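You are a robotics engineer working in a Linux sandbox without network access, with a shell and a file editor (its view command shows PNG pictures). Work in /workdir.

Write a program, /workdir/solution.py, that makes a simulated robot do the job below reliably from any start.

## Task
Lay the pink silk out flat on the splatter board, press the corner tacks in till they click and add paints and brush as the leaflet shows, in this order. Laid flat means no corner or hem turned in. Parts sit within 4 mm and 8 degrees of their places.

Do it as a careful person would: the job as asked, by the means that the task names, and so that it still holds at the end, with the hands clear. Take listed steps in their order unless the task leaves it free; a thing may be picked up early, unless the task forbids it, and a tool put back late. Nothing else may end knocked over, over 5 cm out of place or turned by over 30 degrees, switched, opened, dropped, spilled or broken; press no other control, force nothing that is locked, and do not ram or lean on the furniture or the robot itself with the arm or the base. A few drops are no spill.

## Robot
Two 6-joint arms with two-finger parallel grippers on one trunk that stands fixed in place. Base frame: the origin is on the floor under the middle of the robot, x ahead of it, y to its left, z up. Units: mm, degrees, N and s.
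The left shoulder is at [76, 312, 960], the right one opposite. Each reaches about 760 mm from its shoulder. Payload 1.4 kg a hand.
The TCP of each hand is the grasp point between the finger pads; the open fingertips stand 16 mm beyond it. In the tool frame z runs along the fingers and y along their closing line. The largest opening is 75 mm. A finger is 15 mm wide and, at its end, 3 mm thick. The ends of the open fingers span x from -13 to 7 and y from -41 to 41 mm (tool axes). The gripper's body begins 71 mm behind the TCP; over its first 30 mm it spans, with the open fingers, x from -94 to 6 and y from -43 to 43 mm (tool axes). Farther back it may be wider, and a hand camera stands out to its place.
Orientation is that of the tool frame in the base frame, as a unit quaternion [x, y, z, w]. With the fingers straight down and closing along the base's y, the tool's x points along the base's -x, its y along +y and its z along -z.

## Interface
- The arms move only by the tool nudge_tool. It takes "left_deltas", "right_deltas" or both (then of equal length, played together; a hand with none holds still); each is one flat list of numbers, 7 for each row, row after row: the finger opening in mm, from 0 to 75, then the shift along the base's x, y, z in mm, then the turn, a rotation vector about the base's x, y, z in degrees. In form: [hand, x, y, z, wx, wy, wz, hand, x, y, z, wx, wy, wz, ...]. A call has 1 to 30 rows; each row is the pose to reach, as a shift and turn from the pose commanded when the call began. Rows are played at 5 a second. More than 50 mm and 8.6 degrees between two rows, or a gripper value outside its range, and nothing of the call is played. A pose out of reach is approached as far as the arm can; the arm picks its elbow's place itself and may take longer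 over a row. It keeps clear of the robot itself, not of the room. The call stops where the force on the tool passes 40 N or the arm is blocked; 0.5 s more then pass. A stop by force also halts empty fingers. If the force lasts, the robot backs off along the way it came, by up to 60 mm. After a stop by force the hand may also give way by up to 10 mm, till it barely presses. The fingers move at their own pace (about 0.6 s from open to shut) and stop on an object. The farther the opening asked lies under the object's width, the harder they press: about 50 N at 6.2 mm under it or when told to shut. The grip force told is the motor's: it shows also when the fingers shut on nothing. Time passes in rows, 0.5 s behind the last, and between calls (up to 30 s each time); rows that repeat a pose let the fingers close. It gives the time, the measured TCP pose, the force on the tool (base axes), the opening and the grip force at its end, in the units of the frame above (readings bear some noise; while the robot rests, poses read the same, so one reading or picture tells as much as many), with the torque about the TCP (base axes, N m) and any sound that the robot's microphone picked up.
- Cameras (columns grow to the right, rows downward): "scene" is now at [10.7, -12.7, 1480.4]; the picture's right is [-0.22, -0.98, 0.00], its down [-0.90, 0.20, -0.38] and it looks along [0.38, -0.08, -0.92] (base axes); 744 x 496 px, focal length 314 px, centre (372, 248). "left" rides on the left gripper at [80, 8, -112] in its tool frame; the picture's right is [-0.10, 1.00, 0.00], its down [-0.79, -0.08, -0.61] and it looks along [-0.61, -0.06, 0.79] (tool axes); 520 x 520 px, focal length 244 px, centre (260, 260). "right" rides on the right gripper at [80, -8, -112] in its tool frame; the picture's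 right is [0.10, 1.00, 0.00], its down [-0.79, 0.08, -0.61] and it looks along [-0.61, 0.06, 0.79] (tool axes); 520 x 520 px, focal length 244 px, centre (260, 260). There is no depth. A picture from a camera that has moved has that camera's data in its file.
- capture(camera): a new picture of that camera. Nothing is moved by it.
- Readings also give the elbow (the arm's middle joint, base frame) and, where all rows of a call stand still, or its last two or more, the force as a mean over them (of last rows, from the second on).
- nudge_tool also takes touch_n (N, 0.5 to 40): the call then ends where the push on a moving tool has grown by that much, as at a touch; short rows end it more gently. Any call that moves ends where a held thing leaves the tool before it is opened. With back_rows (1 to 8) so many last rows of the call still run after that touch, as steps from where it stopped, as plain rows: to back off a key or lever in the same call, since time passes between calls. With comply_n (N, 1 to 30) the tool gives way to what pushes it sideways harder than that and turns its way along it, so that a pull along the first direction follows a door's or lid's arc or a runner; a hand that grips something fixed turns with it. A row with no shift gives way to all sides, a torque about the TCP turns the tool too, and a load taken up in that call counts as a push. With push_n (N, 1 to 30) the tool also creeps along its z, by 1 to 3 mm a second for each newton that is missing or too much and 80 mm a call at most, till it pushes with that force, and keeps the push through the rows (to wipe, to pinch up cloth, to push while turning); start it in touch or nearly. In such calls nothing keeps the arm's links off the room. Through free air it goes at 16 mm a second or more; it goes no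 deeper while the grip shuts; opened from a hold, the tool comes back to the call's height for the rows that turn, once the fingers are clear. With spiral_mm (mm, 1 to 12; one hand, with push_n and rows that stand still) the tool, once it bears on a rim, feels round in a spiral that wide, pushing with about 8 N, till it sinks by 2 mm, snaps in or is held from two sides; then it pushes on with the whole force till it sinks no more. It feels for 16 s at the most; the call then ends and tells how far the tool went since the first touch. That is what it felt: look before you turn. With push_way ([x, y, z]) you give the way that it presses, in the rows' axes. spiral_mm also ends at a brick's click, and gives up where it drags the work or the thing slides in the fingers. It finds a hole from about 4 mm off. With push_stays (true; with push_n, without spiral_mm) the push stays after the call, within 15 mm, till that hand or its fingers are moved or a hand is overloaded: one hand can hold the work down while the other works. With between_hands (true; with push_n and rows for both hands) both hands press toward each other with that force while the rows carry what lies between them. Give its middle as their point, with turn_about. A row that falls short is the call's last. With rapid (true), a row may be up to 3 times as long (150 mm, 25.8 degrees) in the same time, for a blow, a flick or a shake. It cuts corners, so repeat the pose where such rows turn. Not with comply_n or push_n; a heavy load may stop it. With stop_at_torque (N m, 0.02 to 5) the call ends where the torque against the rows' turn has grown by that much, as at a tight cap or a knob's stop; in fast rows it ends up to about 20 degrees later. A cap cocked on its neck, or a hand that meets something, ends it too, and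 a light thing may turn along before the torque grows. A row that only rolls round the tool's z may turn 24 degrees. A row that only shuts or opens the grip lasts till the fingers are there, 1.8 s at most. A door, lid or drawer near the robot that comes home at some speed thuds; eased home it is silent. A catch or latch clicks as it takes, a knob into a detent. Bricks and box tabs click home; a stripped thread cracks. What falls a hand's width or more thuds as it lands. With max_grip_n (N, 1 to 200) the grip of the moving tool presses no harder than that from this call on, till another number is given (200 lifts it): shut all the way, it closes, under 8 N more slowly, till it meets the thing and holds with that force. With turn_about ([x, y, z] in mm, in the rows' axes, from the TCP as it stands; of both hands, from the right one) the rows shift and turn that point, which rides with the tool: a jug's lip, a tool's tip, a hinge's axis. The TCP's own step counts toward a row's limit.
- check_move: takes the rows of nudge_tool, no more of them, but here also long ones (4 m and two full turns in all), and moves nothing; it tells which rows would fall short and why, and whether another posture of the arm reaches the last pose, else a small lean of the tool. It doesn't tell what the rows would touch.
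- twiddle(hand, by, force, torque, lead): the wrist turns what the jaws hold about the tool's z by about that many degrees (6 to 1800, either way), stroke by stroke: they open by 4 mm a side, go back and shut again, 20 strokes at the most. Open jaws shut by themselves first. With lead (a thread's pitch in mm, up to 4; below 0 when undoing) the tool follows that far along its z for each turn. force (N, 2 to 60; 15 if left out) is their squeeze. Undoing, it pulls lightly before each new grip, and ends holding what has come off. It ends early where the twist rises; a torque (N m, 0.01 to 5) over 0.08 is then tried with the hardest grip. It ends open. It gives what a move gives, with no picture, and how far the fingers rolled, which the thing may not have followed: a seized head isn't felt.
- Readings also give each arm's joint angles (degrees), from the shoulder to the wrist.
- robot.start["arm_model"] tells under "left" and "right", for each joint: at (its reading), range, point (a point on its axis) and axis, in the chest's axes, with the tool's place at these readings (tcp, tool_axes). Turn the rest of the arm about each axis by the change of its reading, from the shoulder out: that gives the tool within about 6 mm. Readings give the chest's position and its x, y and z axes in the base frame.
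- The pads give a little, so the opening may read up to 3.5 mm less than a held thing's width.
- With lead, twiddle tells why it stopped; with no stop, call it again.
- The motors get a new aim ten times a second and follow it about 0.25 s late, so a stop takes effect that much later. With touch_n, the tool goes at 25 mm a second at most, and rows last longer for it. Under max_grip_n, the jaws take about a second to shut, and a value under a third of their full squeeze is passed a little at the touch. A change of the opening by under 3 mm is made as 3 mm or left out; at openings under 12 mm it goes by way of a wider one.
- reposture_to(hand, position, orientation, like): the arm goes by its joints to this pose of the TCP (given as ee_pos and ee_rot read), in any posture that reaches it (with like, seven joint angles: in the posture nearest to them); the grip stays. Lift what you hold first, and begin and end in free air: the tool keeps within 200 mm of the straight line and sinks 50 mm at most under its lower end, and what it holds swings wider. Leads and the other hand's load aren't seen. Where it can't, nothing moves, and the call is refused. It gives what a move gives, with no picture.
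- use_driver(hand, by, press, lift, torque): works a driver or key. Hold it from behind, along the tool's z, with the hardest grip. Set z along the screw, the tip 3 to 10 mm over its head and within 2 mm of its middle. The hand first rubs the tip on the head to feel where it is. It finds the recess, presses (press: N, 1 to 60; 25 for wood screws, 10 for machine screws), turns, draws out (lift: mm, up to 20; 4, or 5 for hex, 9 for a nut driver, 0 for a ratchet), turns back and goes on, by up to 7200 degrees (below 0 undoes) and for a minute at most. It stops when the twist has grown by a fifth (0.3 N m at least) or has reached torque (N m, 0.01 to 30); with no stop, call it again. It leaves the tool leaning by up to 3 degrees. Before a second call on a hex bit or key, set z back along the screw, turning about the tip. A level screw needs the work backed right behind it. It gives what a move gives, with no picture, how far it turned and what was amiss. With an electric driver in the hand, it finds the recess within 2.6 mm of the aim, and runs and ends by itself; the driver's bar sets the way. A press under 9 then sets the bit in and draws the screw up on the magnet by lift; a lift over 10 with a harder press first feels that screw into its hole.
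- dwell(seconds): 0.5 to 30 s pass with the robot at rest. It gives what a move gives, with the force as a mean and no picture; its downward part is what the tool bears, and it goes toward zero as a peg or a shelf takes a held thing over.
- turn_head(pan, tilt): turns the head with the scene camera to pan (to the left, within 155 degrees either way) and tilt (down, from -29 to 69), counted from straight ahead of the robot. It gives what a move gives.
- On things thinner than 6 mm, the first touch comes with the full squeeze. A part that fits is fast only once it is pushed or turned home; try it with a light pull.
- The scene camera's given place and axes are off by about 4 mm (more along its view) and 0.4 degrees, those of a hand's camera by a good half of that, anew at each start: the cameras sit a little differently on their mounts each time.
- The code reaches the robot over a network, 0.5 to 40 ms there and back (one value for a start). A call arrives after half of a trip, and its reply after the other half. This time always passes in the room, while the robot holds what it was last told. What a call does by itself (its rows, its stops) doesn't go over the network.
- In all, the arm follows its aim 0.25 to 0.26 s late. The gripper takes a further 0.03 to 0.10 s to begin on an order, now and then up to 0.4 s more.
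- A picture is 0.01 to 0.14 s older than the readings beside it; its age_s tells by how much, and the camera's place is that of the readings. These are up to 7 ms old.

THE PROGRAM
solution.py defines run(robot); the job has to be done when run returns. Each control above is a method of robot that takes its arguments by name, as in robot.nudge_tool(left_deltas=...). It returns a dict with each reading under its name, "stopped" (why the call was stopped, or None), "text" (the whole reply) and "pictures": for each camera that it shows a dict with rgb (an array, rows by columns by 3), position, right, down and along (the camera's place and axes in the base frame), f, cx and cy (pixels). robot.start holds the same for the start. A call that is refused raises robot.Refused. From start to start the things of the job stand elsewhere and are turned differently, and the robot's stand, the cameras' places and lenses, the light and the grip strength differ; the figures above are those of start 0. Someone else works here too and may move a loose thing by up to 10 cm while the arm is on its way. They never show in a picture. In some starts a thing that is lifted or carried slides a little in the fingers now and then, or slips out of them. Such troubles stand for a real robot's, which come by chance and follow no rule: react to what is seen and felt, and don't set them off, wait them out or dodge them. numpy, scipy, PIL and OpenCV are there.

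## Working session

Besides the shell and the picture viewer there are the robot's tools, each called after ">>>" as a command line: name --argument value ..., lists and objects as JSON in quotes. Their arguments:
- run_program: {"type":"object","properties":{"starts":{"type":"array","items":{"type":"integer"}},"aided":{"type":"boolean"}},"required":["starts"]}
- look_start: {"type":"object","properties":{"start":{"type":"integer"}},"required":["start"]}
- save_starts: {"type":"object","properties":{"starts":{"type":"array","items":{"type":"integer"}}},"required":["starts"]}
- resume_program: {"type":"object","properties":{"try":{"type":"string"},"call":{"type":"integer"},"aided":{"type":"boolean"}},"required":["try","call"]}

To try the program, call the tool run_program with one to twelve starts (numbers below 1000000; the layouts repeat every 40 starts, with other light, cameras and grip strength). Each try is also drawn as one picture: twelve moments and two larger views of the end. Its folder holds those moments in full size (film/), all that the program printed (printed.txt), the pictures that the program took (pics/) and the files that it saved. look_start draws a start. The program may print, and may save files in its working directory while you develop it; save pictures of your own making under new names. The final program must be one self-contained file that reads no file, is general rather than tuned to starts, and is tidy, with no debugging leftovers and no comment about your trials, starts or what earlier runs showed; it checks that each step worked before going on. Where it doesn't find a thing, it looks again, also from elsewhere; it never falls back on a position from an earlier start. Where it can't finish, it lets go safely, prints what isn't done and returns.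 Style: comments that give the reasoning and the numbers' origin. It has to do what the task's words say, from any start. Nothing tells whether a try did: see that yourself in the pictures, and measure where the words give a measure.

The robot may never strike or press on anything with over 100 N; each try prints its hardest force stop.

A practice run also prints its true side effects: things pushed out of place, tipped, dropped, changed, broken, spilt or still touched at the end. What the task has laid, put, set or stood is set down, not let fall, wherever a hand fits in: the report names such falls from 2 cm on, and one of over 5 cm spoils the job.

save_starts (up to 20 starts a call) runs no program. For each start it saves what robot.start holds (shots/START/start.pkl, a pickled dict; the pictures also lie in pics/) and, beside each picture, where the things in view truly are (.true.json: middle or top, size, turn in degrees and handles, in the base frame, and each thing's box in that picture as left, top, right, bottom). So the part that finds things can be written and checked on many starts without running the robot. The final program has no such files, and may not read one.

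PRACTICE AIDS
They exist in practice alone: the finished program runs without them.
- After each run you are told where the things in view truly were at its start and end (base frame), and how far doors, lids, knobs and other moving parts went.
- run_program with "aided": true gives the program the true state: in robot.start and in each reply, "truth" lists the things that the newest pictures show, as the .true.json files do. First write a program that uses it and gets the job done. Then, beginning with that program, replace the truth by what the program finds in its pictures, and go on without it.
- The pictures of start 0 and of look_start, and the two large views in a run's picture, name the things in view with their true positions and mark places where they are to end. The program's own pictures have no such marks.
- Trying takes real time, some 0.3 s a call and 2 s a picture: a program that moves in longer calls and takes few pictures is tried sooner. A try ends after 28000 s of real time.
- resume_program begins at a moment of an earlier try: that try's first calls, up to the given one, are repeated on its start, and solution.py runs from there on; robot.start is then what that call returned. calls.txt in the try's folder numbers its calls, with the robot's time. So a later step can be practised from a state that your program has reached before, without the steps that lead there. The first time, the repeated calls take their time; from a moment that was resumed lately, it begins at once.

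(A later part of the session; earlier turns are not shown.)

```bash
cd /workdir; ls; ls dev dev/src; wc -l dev/src/*; nproc; free -g
```

```text
dev
pics
runs
shots
solution.py
start0
v
dev:
__pycache__
ba.py
build.sh
cal.pkl
cal2.pkl
cols.py
exp_carry.py
exp_lay.py
exp_lay2.py
fit.py
k.py
kin0.py
layouts.pkl
mont.py
o
old_views.pkl
old_views.py
pic.py
rec.py
rect.py
scene_poses.pkl
sol.py
src
survey.py
t1.py
t_fit.py
t_stiff.py
tips.py
trk.py

dev/src:
10_geometry.py
20_board.py
30_parts.py
40_arm.py
60_job.py
  193 dev/src/10_geometry.py
  273 dev/src/20_board.py
  169 dev/src/30_parts.py
  273 dev/src/40_arm.py
   51 dev/src/60_job.py
  959 total
2
               total        used        free      shared  buff/cache   available
Mem:               3           0           3           0           0           3
Swap:              0           0           0
```

```bash
cd /workdir; cat dev/src/10_geometry.py dev/src/20_board.py
```

```text
"""Set up the splatter board: silk, tacks, paints and brush, in that order.

All places are in the board's frame: origin in the middle of the drawn square,
x away from the robot, y toward the wooden strip, z up. Units: mm, degrees, N.
"""
import cv2
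import numpy as np
from scipy.spatial.transform import Rotation

UP = np.array([0.0, 0.0, 1.0])
HANDS = ("left", "right")


class Trouble(Exception):
    """A step did not work out; whoever catches it tries again or gives up."""


# ---------------------------------------------------------------- geometry

def vec(*values):
    return np.array(values, float)


def norm(v):
    return np.linalg.norm(v, axis=-1)


def unit(v):
    return v / (norm(v)[..., None] + 1e-12)


def sin(degrees):
    return np.sin(np.radians(degrees))


def cos(degrees):
    return np.cos(np.radians(degrees))


def atan2(y, x):
    return np.degrees(np.arctan2(y, x))


def bearing(v):
    return atan2(v[..., 1], v[..., 0])


def angle_between(a, b):
    return np.degrees(np.arccos(np.clip((unit(a) * unit(b)).sum(-1), -1, 1)))


def heading(degrees):
    """Level unit vectors with these bearings."""
    return np.stack([cos(degrees), sin(degrees), 0.0 * np.asarray(degrees)], -1)


def rot(axis, degrees):
    """Rotation matrices about "x", "y" or "z", for any array of angles."""
    k = "xyz".index(axis)
    i, j = (k + 1) % 3, (k + 2) % 3
    R = np.zeros(np.shape(degrees) + (3, 3))
    R[..., k, k] = 1
    R[..., i, i] = R[..., j, j] = cos(degrees)
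    R[..., j, i] = sin(degrees)
    R[..., i, j] = -R[..., j, i]
    return R


def turn(rotvec):
    return Rotation.from_rotvec(rotvec, degrees=True).as_matrix()


def rotvec(R):
    return Rotation.from_matrix(R).as_rotvec(degrees=True)


def inverse(R):
    return np.swapaxes(R, -1, -2)


def apply(R, v):
    return (R @ np.asarray(v, float)[..., None])[..., 0]


def frame_about(axis):
    """Some rotation matrix whose z is this axis."""
    x = unit(np.cross(np.eye(3)[np.argmin(abs(axis))], axis))
    return np.column_stack([x, np.cross(axis, x), axis])


def grid(*ranges):
    """All combinations of the values, one in each row."""
    return np.stack(np.meshgrid(*ranges, indexing="ij"), -1).reshape(-1, len(ranges)).astype(float)


def tool(yaw=0.0, lean=0.0, roll=0.0):
    """Fingers down, leaning toward the bearing `yaw` and rolled about themselves."""
    return rot("z", yaw) @ rot("y", -np.asarray(lean)) @ rot("z", roll) @ FINGERS_DOWN


def ramp(x, low, high):
    """0 at `low`, 1 at `high`, whichever is the greater."""
    return np.clip((x - low) / (high - low), 0, 1)


def wrap(degrees):
    return (degrees + 180) % 360 - 180


class Solid:
    """A box with these half sizes or, if `turned`, a cylinder about its z."""

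    def __init__(self, centre, half, axes=np.eye(3), turned=False):
        self.centre, self.half, self.axes, self.turned = vec(*centre), vec(*half), axes, turned

    def distance(self, points):
        local = abs((points - self.centre) @ self.axes)
        if self.turned:
            local[..., 0], local[..., 1] = norm(local[..., :2]), 0
        out = local - self.half
        return norm(np.maximum(out, 0)) + np.minimum(out.max(-1), 0)

    def corners(self):
        local = grid((-1, 1), (-1, 1), (-1, 1))
        if self.turned:
            local = np.vstack([heading(np.arange(0, 360, 30)) + end * UP for end in (-1, 1)])
        return self.centre + (local * self.half) @ self.axes.T


# -------------------------------------------------------------- kinematics
# Link sizes are those of robot.start["arm_model"]. Both arms are alike when
# the joints are counted as: swing, shoulder, elbow, wrist pitch, wrist yaw, roll.

FINGERS_DOWN = np.diag([-1.0, 1.0, -1.0])
ARM_BASE = {"left": vec(60, 300, 960), "right": vec(60, -300, 960)}
SHOULDER_OUT, UPPER_ARM, FOREARM, WRIST_LINK = 20.0, 264.0, 252.24, 74.0
FOREARM_KINK = 13.76
WRIST_TO_TCP = vec(44, 0, 166.3)
# The elbow's low end is not its stop: nearly stretched, the arm cannot be steered.
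JOINT_LOW = vec(-120, -60, 24, -88, -88, -118)
JOINT_HIGH = vec(120, 118, 165, 88, 88, 118)


def link_angles(q):
    """Forward lean from the upright of upper arm, forearm and wrist link."""
    return q[..., 1], q[..., 1] + q[..., 2] - FOREARM_KINK, q[..., 1] + q[..., 2] + q[..., 3]


def forward(q):
    """TCP pose, from the arm's base, for joint angles (..., 6)."""
    a, b, c = link_angles(q)
    out = SHOULDER_OUT + UPPER_ARM * sin(a) + FOREARM * sin(b) + WRIST_LINK * sin(c)
    up = UPPER_ARM * cos(a) + FOREARM * cos(b) + WRIST_LINK * cos(c)
    wrist = np.stack([out * cos(q[..., 0]), out * sin(q[..., 0]), up], -1)
    R = rot("z", q[..., 0]) @ rot("y", c - 180) @ rot("x", q[..., 4]) @ rot("z", q[..., 5]) @ FINGERS_DOWN
    return wrist + R @ WRIST_TO_TCP, R


def backward(p, R):
    """Joint angles for TCP poses, elbow up. Out of reach, the elbow is under its limit."""
    wrist = p - R @ WRIST_TO_TCP
    swing = bearing(wrist)
    M = rot("z", -swing) @ R @ FINGERS_DOWN
    pitch = atan2(M[..., 0, 2], M[..., 2, 2]) + 180
    yaw = np.degrees(np.arcsin(np.clip(-M[..., 1, 2], -1, 1)))
    out = norm(wrist[..., :2]) - SHOULDER_OUT - WRIST_LINK * sin(pitch)
    up = wrist[..., 2] - WRIST_LINK * cos(pitch)
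    spread = (out ** 2 + up ** 2 - UPPER_ARM ** 2 - FOREARM ** 2) / (2 * UPPER_ARM * FOREARM)
    bend = np.degrees(np.arccos(np.clip(spread, -1, 1)))
    shoulder = atan2(out, up) - atan2(FOREARM * sin(bend), UPPER_ARM + FOREARM * cos(bend))
    elbow = bend + FOREARM_KINK
    return np.stack([swing, shoulder, elbow, pitch - shoulder - elbow, yaw, atan2(M[..., 1, 0], M[..., 1, 1])], -1)


def levers(q):
    """The torque (N m) that each joint needs for one newton at the TCP along x, y and z."""
    p = forward(q + np.vstack([np.zeros(6), np.eye(6) * 0.01]))[0]
    return (p[1:] - p[0]) / np.radians(0.01) / 1000


def joint_room(q):
    """Degrees left to the nearest joint limit."""
    return np.minimum(q - JOINT_LOW, JOINT_HIGH - q).min(-1)


def gravity_load(q):
    """Rough share of the arm's weight that bends each joint: its lever, scaled to about 1."""
    a, b, c = link_angles(q)
    hand = (WRIST_LINK + 60 * cos(q[..., 4])) * sin(c)
    fore = FOREARM * sin(b) + hand / 2
    return np.stack([0 * a, (1.3 * UPPER_ARM * sin(a) + fore) / 500, fore / 250, hand / 100, sin(q[..., 4]), 0 * a], -1)


# --------------------------------------------------------------- the board
# Its measures come from close pictures of it; they are good to about 0.3 mm.

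TABLE = -20.0
BOARD_HALF, STRIP_END, OUTLINE = 154.8, 240.0, 125.0
HOLES = {(i, j): vec(131.0 * i, 95.0 * j, 0) for i in (-1, 1) for j in (-1, 1)}
HOLE_MARK, RING = 5.3, 25.8
# The leaflet puts each pot into the ring of its colour.
WELLS = {colour: vec(-119.0 + 58.0 * k, 198.0, 0) for k, colour in enumerate(("yellow", "black", "blue", "red"))}
HOLDER, HOLDER_HALF = vec(119.0, 198.0, 30.0), 16.0
PAINT = {"table": (150, 175, 160), "board": (188, 200, 212), "wood": (214, 183, 134), "yellow": (235, 205, 50),
         "black": (60, 60, 62), "blue": (70, 110, 215), "red": (215, 60, 60)}
# Tests for each material, on red and blue less green (as shares of the brightness), the brightness (160 on the
# table) and how near the pixel is to burning out. Each ramp lies midway between the material and its like.
LOOKS = {
    "teal": lambda r, b, light, burnt: (ramp(r, -0.24, -0.5), ramp(b, 0.25, 0.1)),
    "yellow": lambda r, b, light, burnt: (ramp(b + r, -0.25, -0.55), ramp(r, -0.15, -0.03)),
    "black": lambda r, b, light, burnt: (ramp(light + 50 * ramp(r + b, -0.13, -0.22), 110, 75),
                                         ramp(abs(r - b), 0.25, 0.14)),
    "blue": lambda r, b, light, burnt: (ramp(b, 0.15, 0.45),),
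    "red": lambda r, b, light, burnt: (ramp(r + b, 0.3, 0.8), ramp(r, 0.1, 0.3)),
    "white": lambda r, b, light, burnt: (ramp(light, 100, 140), ramp(r, -0.1, -0.05), ramp(r - b, 0.25, 0.15)),
    "wood": lambda r, b, light, burnt: (ramp(r, 0.03, 0.15), ramp(b, -0.14, -0.24), ramp(b + r, -0.5, -0.3)),
    "table": lambda r, b, light, burnt: (ramp(r + b, -0.1, -0.17),),
    # Where the red burns out, pink fades toward white, and only the board's blue tinge tells the two apart.
    "silk": lambda r, b, light, burnt: (ramp(r - b / 2 + 0.08 * burnt, 0, 0.09), ramp(b, -0.16, -0.09),
                                        ramp(r, 0.7, 0.5), ramp(light, 60, 90)),
}


def sample(image, uv):
    """Bilinear samples at pixel places (..., n, 2); zero outside the picture."""
    flat = uv.reshape(-1, uv.shape[-2], 2).astype(np.float32)
    values = cv2.remap(image, flat[..., 0], flat[..., 1], cv2.INTER_LINEAR)
    return values.reshape(uv.shape[:-1] + image.shape[2:])


def blur(image, sigma):
    return cv2.GaussianBlur(image.astype(np.float32), (0, 0), sigma)


def grow(mask, pixels):
    disc = cv2.getStructuringElement(cv2.MORPH_ELLIPSE, (2 * pixels + 1,) * 2)
    return cv2.dilate(mask.astype(np.uint8), disc) > 0


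def shrink(mask, pixels):
    return ~grow(~mask, pixels)


def blobs(mask, least):
    """The mask's connected pieces of at least so many pixels, largest first."""
    count, labels, stats, _ = cv2.connectedComponentsWithStats(mask.astype(np.uint8))
    order = sorted(range(1, count), key=lambda k: -stats[k, 4])
    return [labels == k for k in order if stats[k, 4] >= least]


def pixels_of(mask):
    return np.argwhere(mask)[:, ::-1].astype(float)


class View:
    """A picture with its camera's pose; `free` marks the pixels that no hand covers."""

    def __init__(self, picture, position=None, axes=None):
        self.rgb = np.asarray(picture["rgb"])
        self.smooth = blur(self.rgb, 0.7)
        self.f = picture["f"]
        self.centre = vec(picture["cx"], picture["cy"]) - 0.5
        if position is None:
            position = vec(*picture["position"])
            axes = turn(rotvec(np.column_stack([picture[k] for k in ("right", "down", "along")])))
        self.p, self.R = position, axes
        self.free = np.ones(self.rgb.shape[:2], np.float32)
        self.gain, self.maps = np.ones(3), {}

    def project(self, points, R=None):
        local = (points - self.p) @ (self.R if R is None else R)
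        return local[..., :2] / np.maximum(local[..., 2:], 1.0) * self.f + self.centre

    def rays(self, uv):
        flat = (uv - self.centre) / self.f
        return unit(np.concatenate([flat, np.ones_like(flat[..., :1])], -1) @ self.R.T)

    def on_level(self, uv, z):
        """Where the pixels' rays meet the level z; rays that rise end far away."""
        d = self.rays(uv)
        return self.p + d * (z - self.p[2]) / np.minimum(d[..., 2:], -1e-3)

    def sees(self, points):
        return sample(self.free, self.project(np.atleast_2d(points))) > 0.99

    def shift(self, change):
        self.p, self.R = self.p + change[:3], turn(change[3:]) @ self.R

    def outline_of(self, points):
        """Mask of the convex body that these points span."""
        mask = np.zeros(self.free.shape, np.uint8)
        ahead = points[(points - self.p) @ self.R[:, 2] > 5]
        if len(ahead) > 2:
            uv = np.clip(self.project(ahead), -2e4, 2e4)
            cv2.fillConvexPoly(mask, cv2.convexHull(np.round(uv).astype(np.int32)), 1)
        return mask > 0

    def hide(self, points, margin):
        self.free[grow(self.outline_of(points), margin)] = 0

    def balance(self, usual):
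        """Find exposure and colour cast from the table and the board's rim, if enough of them shows."""
        points = grid(np.arange(-195, 170, 12), np.arange(-200, 480, 12), [0])
        points = points[abs(points).max(1) > OUTLINE + 8]
        points[:, 2] = ground(points)
        points = points[self.sees(points)]
        self.gain = usual
        if len(points) > 30:
            ratio = (sample(self.smooth, self.project(points)) + 1) / board_colours(points)
            self.gain = np.median(ratio / ratio[:, 1:2], 0) * np.percentile(ratio[:, 1], 60)

    def likeness(self, material):
        """For each pixel, from 0 to 1, how much it looks like this material."""
        if material not in self.maps:
            colour = self.smooth / np.float32(self.gain)
            light = colour.mean(2)
            # The added 10 keeps the grain of dark pixels from passing for colour.
            r, g, b = np.moveaxis(colour / (light[..., None] + 10), 2, 0)
            burnt = ramp(self.smooth[..., 0], 235, 253)
            self.maps[material] = np.minimum.reduce(LOOKS[material](r - g, b - g, light, burnt)).astype(np.float32)
        return self.maps[material]


def ground(points):
    """Height of the board or the table under these places."""
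    x, y = points[..., 0], points[..., 1]
    return np.where((abs(x) < BOARD_HALF) & (y > -BOARD_HALF) & (y < STRIP_END), 0.0, TABLE)


def board_edges():
    """Rows of: point, direction across the edge, RGB weights of the step there, 1 for a thin dark line."""
    rows, grey = [], (0.58, 0.58, 0.58)
    # Board to table loses mostly blue, board to wood gains red as well, wood to table loses red.
    off_board, onto_wood, off_wood = (-0.45, 0, -0.9), (0.4, 0, -0.9), (-1, 0, 0)

    def line(a, b, across, weights, thin=0):
        for p in np.linspace(a, b, int(norm(vec(*a) - b) / 7.5))[1:-1]:
            rows.append([*p, 0, *across, 0, *weights, thin])

    def circle(centre, radius, weights, count):
        for d in heading(np.arange(count) * 360 / count):
            rows.append([*(centre + radius * d), *d, *weights, 0])

    h, s, o = BOARD_HALF, STRIP_END, OUTLINE
    for k in (-1, 1):
        line((k * o, -o), (k * o, o), (1, 0), grey, 1)
        line((-o, k * o), (o, k * o), (0, 1), grey, 1)
        line((k * h, -h), (k * h, h), (k, 0), off_board)
        line((k * h, h), (k * h, s), (k, 0), off_wood)
    line((-h, -h), (h, -h), (0, -1), off_board)
    line((-h, h), (h, h), (0, 1), onto_wood)
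    line((-h, s), (h, s), (0, 1), off_wood)
    for hole in HOLES.values():
        circle(hole, HOLE_MARK, grey, 12)
    for colour, well in WELLS.items():
        circle(well, RING, unit(vec(*PAINT["wood"]) - PAINT[colour]), 24)
    return np.array(rows, float)


def board_colours(points):
    """The colour to be expected at these places on and around the empty board."""
    x, y = points[..., 0], points[..., 1]
    colours = np.zeros(x.shape + (3,), np.float32) + np.float32(PAINT["table"])
    on_board = ground(points) == 0
    colours[on_board] = PAINT["board"]
    colours[on_board & (y > BOARD_HALF)] = PAINT["wood"]
    for colour, well in WELLS.items():
        colours[abs(np.hypot(x - well[0], y - well[1]) - RING + 3) < 3] = PAINT[colour]
    return colours


BOARD_EDGES = board_edges()
# Red against blue, green against both, and a little brightness: hue tells the
# materials apart whatever the light is.
OPPONENT = np.float32([[1, 0, -1], [-1.5, 3, -1.5], [0.15, 0.15, 0.15]]).T


def search_board(view):
    """Rough board pose in the view's own frame, by correlating a plan view with the board's colours."""
    step, best = 4.0, (-1.0, None, None)
    xs, ys = np.arange(-172, 173, step), np.arange(-172, 260, step)
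    pattern = blur(board_colours(grid(xs, ys).reshape(len(xs), len(ys), 2)), 0.8) @ OPPONENT
    across, along = np.arange(-50, 1000, step), np.arange(-800, 800, step)
    colours = view.smooth @ OPPONENT
    for z in (720, 760, 800):  # usual heights of a work table
        plan = grid(across, along, [z]).reshape(len(across), len(along), 3)
        for yaw in range(-42, 43, 6):
            R = rot("z", yaw)
            score = cv2.matchTemplate(sample(colours, view.project(plan @ R.T)), pattern, cv2.TM_CCOEFF_NORMED)
            i, j = np.unravel_index(score.argmax(), score.shape)
            if score[i, j] > best[0]:
                best = (score[i, j], R @ vec(across[i] - xs[0], along[j] - ys[0], z), R)
    return best[1:]


def aim_at_board(view):
    """Turn a view that may be 8 degrees off until the board's colours lie where they belong."""
    points = grid(np.arange(-174, 175, 10), np.arange(-174, 262, 10), [0])
    rings = [well + (RING - 3) * heading(np.arange(0, 360, 18)) for well in WELLS.values()]
    points = np.vstack([points[abs(points).max(1) > OUTLINE]] + rings)
    wanted, colours = board_colours(points) @ OPPONENT, blur(view.rgb, 2) @ OPPONENT
    for steps in (np.arange(-8, 9, 2), np.arange(-2, 3) * 0.7):
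        turns = grid(steps, steps, steps)
        uv = view.project(points, turn(turns) @ view.R)
        seen = (sample(view.free, uv) > 0.99)[..., None]
        a, b = ((c - (c * seen).sum(1, keepdims=True) / (seen.sum(1, keepdims=True) + 1e-6)) * seen
                for c in (sample(colours, uv), wanted))
        score = (a * b).sum((1, 2)) / np.sqrt((a * a).sum((1, 2)) * (b * b).sum((1, 2)) + 1)
        view.R = turn(turns[score.argmax()]) @ view.R


def find_edges(view, edges, reach):
    """Seek each edge within `reach` pixels. Gives its points, picture normals, offsets and the number in sight."""
    points, across = edges[:, :3], edges[:, 3:6]
    uv = view.project(points)
    normal = unit((view.project(points + 0.1 * np.cross(across, UP)) - uv)[:, ::-1] * (1, -1))
    zoom = ((view.project(points + 0.1 * across) - uv) * normal).sum(1) * 10
    normal *= np.sign(zoom)[:, None]
    steps = np.arange(-reach - 2, reach + 2.01, 0.5)
    path = uv[:, None] + steps[:, None] * normal[:, None]
    level = (sample(view.smooth, path) * edges[:, None, 6:9]).sum(-1)
    before, after = level[:, :-8], level[:, 8:]
    dip = 0.3 * np.minimum(before, after) + 0.35 * (before + after) - level[:, 4:-4]
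    strength = np.where(edges[:, 9:] > 0, dip, level[:, 6:-2] - level[:, 2:-6])
    steps = steps[4:-4]
    k = np.clip((strength * (1 - 0.4 * (steps / reach) ** 2)).argmax(1), 1, len(steps) - 2)
    a, b, c = (strength[np.arange(len(k)), k + d] for d in (-1, 0, 1))
    offset = steps[k] + 0.5 * np.clip(0.5 * (a - c) / np.minimum(a - 2 * b + c, -1e-6), -1, 1)
    # Seen flatter than 5 mm a pixel, neighbouring edges run together; 8 grey levels is well over the grain.
    seen = (sample(view.free, path).min(1) > 0.99) & (abs(zoom) > 0.2)
    found = seen & (b > 8)
    return points[found], normal[found], offset[found], seen.sum()


def track_board(view, covariance, edges):
    """Fit the view's pose to the board's edges, from a guess with that covariance.

    Gives what the edges say about the pose change d, as (A, b) with A d = b at
    unit noise. If they don't fit, it gives None and the view stays as it was.
    """
    start, prior, change = (view.p, view.R), np.linalg.inv(covariance), np.zeros(6)
    unsure = np.sqrt(np.trace(covariance[3:, 3:])) > 0.6 or np.sqrt(np.trace(covariance[:3, :3])) > 4
    for reach in (10, 6, 3, 2) if unsure else (6, 3, 2):
        points, normal, offset, seen = find_edges(view, edges, reach)
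        if len(points) < 25:
            break
        target = view.project(points) + offset[:, None] * normal
        for _ in range(5):
            uv = view.project(points)
            miss = ((target - uv) * normal).sum(1)
            moved = [view.project(points - d[:3], turn(d[3:]) @ view.R) for d in np.eye(6) * 0.01]
            J = ((np.array(moved) - uv) * normal).sum(-1).T * 100
            # Each point counts as 1.2 px unsure, four times its scatter, as errors along an edge go together.
            weight = 1 / np.sqrt(1 + (miss * 5 / reach) ** 2) / 1.2
            A, b = J * weight[:, None], miss * weight
            step = np.linalg.solve(A.T @ A + prior, A.T @ b - prior @ change)
            change += step
            view.shift(step)
    else:
        if (abs(miss) < 1).sum() > max(25, 0.5 * seen):
            Q, root = np.linalg.qr(A)
            return root, Q.T @ (b - A @ step)
    view.p, view.R = start
    return None
```

```bash
cd /workdir; cat dev/src/30_parts.py dev/src/60_job.py dev/rec.py
```

```text
# ---------------------------------------------------------- the small parts
# Tacks, pots and brush are all turned shapes. A part's place is that of its
# foot (the pin's point, the pot's bottom, the handle's end) with its axis.

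class Shape:
    """Convex pieces, each a list of (radius, height) circles; `label` spans heights of another colour."""

    def __init__(self, pieces, length, label=(0, 0)):
        circle = heading(np.arange(0, 360, 12))
        self.pieces = [np.vstack([r * circle + z * UP for r, z in piece]) for piece in pieces]
        self.points = np.vstack(self.pieces + [0 * UP])
        self.radius, self.length, self.label = self.points[:, 0].max(), length, label


TACK = Shape([[(18.7, 13.3), (18.7, 14.9), (7, 18.5)], [(6.2, 17), (6.2, 35)], [(8.3, 35.3), (8.3, 39.2)]], 39)
POT = Shape([[(17.5, 0.5), (18, 40)]], 40, label=(5, 27))
BRUSH = Shape([[(5, 0), (6, 2), (6, 120)]], 162)


class Part:
    def __init__(self, shape, colour, foot, axis=UP):
        self.shape, self.colour, self.foot, self.axis = shape, colour, foot, axis
        self.quality = 0.0

    @property
    def name(self):
        return {TACK: "tack", POT: self.colour + " pot", BRUSH: "brush"}[self.shape]

    @property
    def centre(self):
        return self.foot + self.axis * self.shape.length / 2

    def at(self, foot, axis=UP):
        return Part(self.shape, self.colour, foot, axis)

    def moved(self, p, R):
        """From a frame with this pose into the outer one."""
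        return self.at(p + R @ self.foot, R @ self.axis)

    def seen_from(self, p, R):
        return self.at((self.foot - p) @ R, self.axis @ R)

    def resting(self, centre, axis, level):
        """With its middle over this place and its lowest point on this level."""
        foot = centre - axis * self.shape.length / 2
        return self.at(vec(*foot[:2], level - (self.shape.points @ frame_about(axis)[2]).min()), axis)

    def solid(self):
        return Solid(self.centre, (self.shape.radius, self.shape.radius, self.shape.length / 2),
                     frame_about(self.axis), turned=True)

    def contour(self, view):
        """Points along the silhouette about 2 pixels apart, and their outward normals in the picture."""
        pieces = [self.foot + piece @ frame_about(self.axis).T for piece in self.shape.pieces]
        hulls, points, normals, owners = [], [], [], []
        for k, piece in enumerate(pieces):
            uv = np.clip(view.project(piece), -2e3, 2e3)
            order = cv2.convexHull(uv.astype(np.float32), returnPoints=False)[:, 0]
            after = np.roll(order, -1)
            edge = uv[after] - uv[order]
            normal = unit(edge[:, ::-1] * (1, -1))
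            hulls.append((normal, (normal * uv[order]).sum(1)))
            run = np.r_[0, np.cumsum(norm(edge))]
            count = int(np.clip(run[-1] / 2, 12, 150))
            share, i = np.modf(np.interp((np.arange(count) + 0.5) * run[-1] / count, run, np.arange(len(run))))
            i = np.minimum(i.astype(int), len(order) - 1)
            points.append(piece[order[i]] + share[:, None] * (piece[after[i]] - piece[order[i]]))
            normals.append(normal[i])
            owners += [k] * count
        points, normals = np.vstack(points), np.vstack(normals)
        uv, height = view.project(points), (points - self.foot) @ self.axis
        keep = (height <= self.shape.label[0]) | (height >= self.shape.label[1])
        for k, (normal, offset) in enumerate(hulls):
            keep &= (np.array(owners) == k) | ((uv @ normal.T - offset).max(1) > 0.5)
        return points[keep], normals[keep]

    def edges(self, view, reach):
        """Seek the silhouette within `reach` pixels: points, normals, offsets and how plain the edge is, 0 to 1."""
        points, normal = self.contour(view)
        steps = np.arange(-reach - 2, reach + 2.01, 0.5)
        path = view.project(points)[:, None] + steps[:, None] * normal[:, None]
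        if not len(path):
            return points, normal, steps[:0], steps[:0]
        own, colour, free = (sample(image, path) for image in (view.likeness(self.colour), view.smooth, view.free))
        # The colour test picks the edge; the steepest change of colour places it, as that needs no threshold.
        plain = np.maximum(own[:, :-8] - own[:, 8:], 0) * (np.minimum(free[:, :-8], free[:, 8:]) > 0.99)
        slope = norm(colour[:, 5:-3] - colour[:, 3:-5])
        steps, rows = steps[4:-4], np.arange(len(path))
        k = np.clip((np.minimum(plain, 0.5) * slope * (1 - 0.4 * (steps / reach) ** 2)).argmax(1), 1, len(steps) - 2)
        a, b, c = (slope[rows, k + d] for d in (-1, 0, 1))
        offset = steps[k] + 0.5 * np.clip(0.5 * (a - c) / np.minimum(a - 2 * b + c, -1e-6), -1, 1)
        seen = free[:, len(steps) // 2:][:, :9].min(1) > 0.99
        return points[seen], normal[seen], offset[seen], plain[rows, k][seen]

    def fit(self, views, sure=(10, 10, 10), tilt=30.0, reaches=(8, 5, 3, 2)):
        """The part fitted to its silhouettes. `sure` (mm) and `tilt` (degrees) tell how far off this guess may be.

        The result's quality is the share of the silhouette that shows where it should.
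        """
        part, change = self.at(self.foot, self.axis), np.zeros(6)
        prior = np.diag(np.r_[sure, np.broadcast_to(tilt, 3)] ** -2.0)
        for reach in reaches:
            J, miss, plain = [np.zeros((0, 6))], [], []
            for view in views:
                points, normal, offset, strength = part.edges(view, reach)
                slope = ((view.project(points + 0.01 * np.eye(3)[:, None]) - view.project(points)) * normal).sum(-1).T * 100
                J.append(np.hstack([slope, np.radians(np.cross(points - part.centre, slope))]))
                miss, plain = np.r_[miss, offset], np.r_[plain, strength]
            if len(miss) < 12:
                break
            J, step = np.vstack(J), np.zeros(6)
            for _ in range(5):
                weight = ramp(plain, 0.15, 0.5) / (1 + ((miss - J @ step) * 4 / reach) ** 2)
                step = np.linalg.solve(J.T * weight @ J + prior, J.T @ (weight * miss) - prior @ change)
            change += step
            axis = turn(step[3:]) @ part.axis
            part = self.at(part.centre + step[:3] - axis * self.shape.length / 2, axis)
            part.quality = np.mean((plain > 0.3) & (abs(miss - J @ step) < 1))
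        return part

    def fit_anyhow(self, views):
        """The best fit from all the ways in which the part can lie about here."""
        # A tack stands on its pin, leans on pin and disc, or lies on disc and head; a pot stands or lies.
        tilts = {TACK: (35, 113), POT: (90,), BRUSH: (90,)}[self.shape]
        axes = [UP] * (self.shape is not BRUSH)
        axes += [sin(tilt) * heading(way) + cos(tilt) * UP for tilt in tilts for way in range(0, 360, 60)]
        tries = [self.resting(self.centre, axis, ground(self.centre)).fit(views, (15, 15, 5), reaches=(8, 5, 2))
                 for axis in axes]
        return max(tries, key=lambda part: part.quality + 0.03 * part.axis[2]).fit(views, (5, 5, 3), reaches=(3, 2, 2))


# Where parts are sought: the table from its near edge to beside the leaflet, and the board.
SEARCH_X, SEARCH_Y, SEARCH_STEP = np.arange(-228, 360, 3.0), np.arange(-300, 620, 3.0), 3.0


def plan_of(views, material, height):
    """A map of how well all views agree on this material at this height over table and board."""
    points = grid(SEARCH_X, SEARCH_Y, [height]).reshape(len(SEARCH_X), len(SEARCH_Y), 3)
    points[..., 2] += ground(points)
    total, count = 0.0, 0.3
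    for view in views:
        uv = view.project(points)
        seen = sample(view.free, uv)
        total, count = total + seen * sample(view.likeness(material), uv), count + seen
    return total / count


def plan_place(pixel):
    return vec(SEARCH_X[0] + SEARCH_STEP * pixel[1], SEARCH_Y[0] + SEARCH_STEP * pixel[0], 0)


def find_parts(views, shape, colour, count, allowed):
    """Up to so many tacks or pots, the plainest first."""
    votes = sum(blur(plan_of(views, colour, height), 2.5) for height in ((15, 24) if shape is TACK else (22, 36))) / 2
    votes, found = votes * allowed, []
    for _ in range(count + 3):
        _, peak, _, pixel = cv2.minMaxLoc(votes)
        if peak < 0.15:
            break
        cv2.circle(votes, pixel, 10, 0, -1)
        place = plan_place(pixel)
        found.append(Part(shape, colour, place + UP * ground(place)).fit_anyhow(views))
    kept = []
    for part in sorted(found, key=lambda part: -part.quality):
        if part.quality > 0.45 and all(norm(part.centre - other.centre) > 20 for other in kept):
            kept.append(part)
    return kept[:count]


# ----------------------------------------------------------------- the job

# Joint angles at which an arm waits: drawn in, high, and swung out of the head camera's way.
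PARKED = {"left": vec(55, 0, 100, 75, 0, 0), "right": vec(-55, 0, 100, 75, 0, 0)}


def joint_line(a, b):
    """Rows from a to b in joint space, short enough for nudge_tool and eased at both ends."""
    p, R = forward(np.linspace(a, b, 21))
    pace = max(norm(np.diff(p, axis=0)).max() / 42, norm(rotvec(R[1:] @ inverse(R[:-1]))).max() / 6.3)
    return np.linspace(a, b, int(20 * pace) + 2)[1:]


class Job:
    def __init__(self, robot):
        self.link = Link(robot)
        self.arms = {name: Arm(self.link, name) for name in HANDS}
        self.left, self.right = self.arms["left"], self.arms["right"]

    def find_board(self):
        for arm in self.arms.values():
            arm.follow(joint_line(arm.q, PARKED[arm.name]))
        for pan, tilt in ((0, 58), (-20, 52), (20, 52)):
            self.link.call("turn_head", pan=pan, tilt=tilt)
            view = View(self.link.picture("scene"))
            p, R = view.p, view.R
            origin, axes = search_board(view)
            view.p, view.R = axes.T @ (p - origin), axes.T @ R
            if track_board(view, np.diag([40, 40, 30, 0.3, 0.3, 4.0]) ** 2, BOARD_EDGES):
                break
        else:
            raise Trouble("the splatter board is not to be seen")
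        self.head = (view.p, view.R)
        axes = rot("z", rotvec(view.R @ R.T)[2])
        for arm in self.arms.values():
            arm.base, arm.axes = view.p + axes @ (arm.base - p), axes

    def calibrate(self, arm):
        side = 1 if arm.name == "left" else -1
        for aim, height, yaw, lean, roll in (((-20, 60), 170, 0, 5, 0), ((0, 120), 130, 25, 20, -40), ((-40, 0), 120, -30, 15, 50),
                                 ((20, 60), 110, 0, 40, 0), ((-60, 100), 110, -60, 25, 20), ((-60, -40), 110, 60, 25, -20)):
            aim = vec(*aim, 0)
            for more in range(0, 50, 5):
                R = rot("z", bearing(aim - arm.base)) @ rot("y", -more) @ tool(side * yaw, lean, side * roll)
                sight = R @ unit(vec(-0.35, 0, 0.94))
                eye = R @ arm.mount
                q = arm.joints(aim + sight * (height + eye[2]) / sight[2] - eye, R)
                if joint_room(q) > 5:
                    arm.follow(joint_line(arm.q, q))
                    arm.look()
                    break
"""Recorder for practice runs: wraps the robot, logs to out.txt, pickles views."""
import sys,pickle,time,traceback,numpy as np
np.set_printoptions(precision=1,suppress=True,linewidth=200)
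import sol
class Rec:
    def __init__(s,robot):
        s._r=robot;s.start=robot.start;s.Refused=robot.Refused;s.n=0;s.truth=robot.start.get('truth');s.f=open('replies.pkl','wb');s.t=0
        pickle.dump((0,'start',{},robot.start),s.f)
    def __getattr__(s,name):
        def f(**kw):
            s.n+=1
            r=getattr(s._r,name)(**kw);s.truth=r.get('truth',s.truth);s.t=r.get('t',s.t)
            pickle.dump((s.n,name,kw,r),s.f);s.f.flush()
            if name!='check_move':
                odd=[l for l in r['text'].split('\n') if not l.startswith(('t:','left_','right_','chest','head','taken','left joints','right joints'))]
                if odd or r['stopped']: print(f'  [{s.n}]',r['stopped'],'|'.join(odd)[:260])
            return r
        return f
def start(robot):
    global R
    sys.stdout=open('out.txt','w',buffering=1);R=Rec(robot)
    sol.log=lambda *a:print(f'[{R.n} {R.t:.0f}s]',*[round(float(x),2) if isinstance(x,(float,np.floating)) else x for x in a])
    vf=open('views.pkl','wb');look=sol.Arm.look
    def lk(s,*a,**k):
        n=len(s.sightings);v=look(s,*a,**k);v.n=R.n
        pickle.dump(dict(n=R.n,cam=s.name,p=v.p,R=v.R,free=np.packbits(v.free>0),tcp=s.pose(),width=s.width,board=len(s.sightings)>n,local=s.local,truth=R.truth),vf);vf.flush();return v
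    sol.Arm.look=lk
    return R
def load(f):
    f=open(f,'rb');o=[]
    while 1:
        try:o.append(pickle.load(f))
        except Exception: return o
def views(d):
    rep={r[0]:r[3] for r in load(d+'/replies.pkl')};o={}
    for x in load(d+'/views.pkl'):
        v=sol.View(rep[x['n']]['pictures'][x['cam']],x['p'],x['R']);v.free=np.unpackbits(x['free'])[:v.free.size].reshape(v.free.shape).astype('f4');v.x=x;v.n=x['n'];o[x['n']]=v
    return o
def old():
    o={}
    for k,(rgb,f,c,p,R,free,b) in pickle.load(open('/workdir/dev/old_views.pkl','rb')).items():
        v=sol.View(dict(rgb=rgb,f=f,cx=c[0],cy=c[1]),p,R);v.free=np.unpackbits(free)[:v.free.size].reshape(v.free.shape).astype('f4');v.board=b;o[k]=v
    return o
LAY=pickle.load(open('/workdir/dev/layouts.pkl','rb'))
def zoom(v,c,mm=35,px=380):
    """virtual camera looking at c, up is up; returns View"""
    import cv2
    z=sol.unit(c-v.p);x=sol.unit(np.cross(z,sol.UP));d=sol.norm(c-v.p)
    w=sol.View(dict(rgb=np.zeros((px,px,3),'u1'),f=px/2/mm*d,cx=px/2,cy=px/2),v.p,np.column_stack([x,np.cross(z,x),z]))
    uv=v.project(w.p+100*w.rays(sol.grid(range(px),range(px))[:,::-1])).reshape(px,px,2).astype('f4')
    w.rgb=cv2.remap(v.rgb,uv[...,0],uv[...,1],cv2.INTER_CUBIC);return w
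def sheet(name,ims,cols):
    import cv2
    h=max(i.shape[0] for i in ims);w=max(i.shape[1] for i in ims);m=np.zeros(((len(ims)+cols-1)//cols*h,min(cols,len(ims))*w,3),'u1')
    for k,i in enumerate(ims):m[k//cols*h:k//cols*h+i.shape[0],k%cols*w:k%cols*w+i.shape[1]]=i
    cv2.imwrite(f'/workdir/v/{name}.png',m[...,::-1])
def scenes(ks=range(40)):
    SV=pickle.load(open('/workdir/dev/scene_poses.pkl','rb'))
    for k in ks:
        v=sol.View(pickle.load(open(f'/workdir/shots/{k}/start.pkl','rb'))['pictures']['scene'],*SV[k][:2]);v.balance(np.ones(3));yield k,v
def draw(v,part,mm=35,px=200,text=''):
    import cv2
    w=zoom(v,part.centre,mm,px)
    for u in w.project(part.contour(v)[0]):cv2.circle(w.rgb,tuple(np.round(u).astype(int)),0 if px<250 else 1,(255,0,255),-1)
    cv2.putText(w.rgb,text,(3,12),0,.4,(255,0,0));return w.rgb
```

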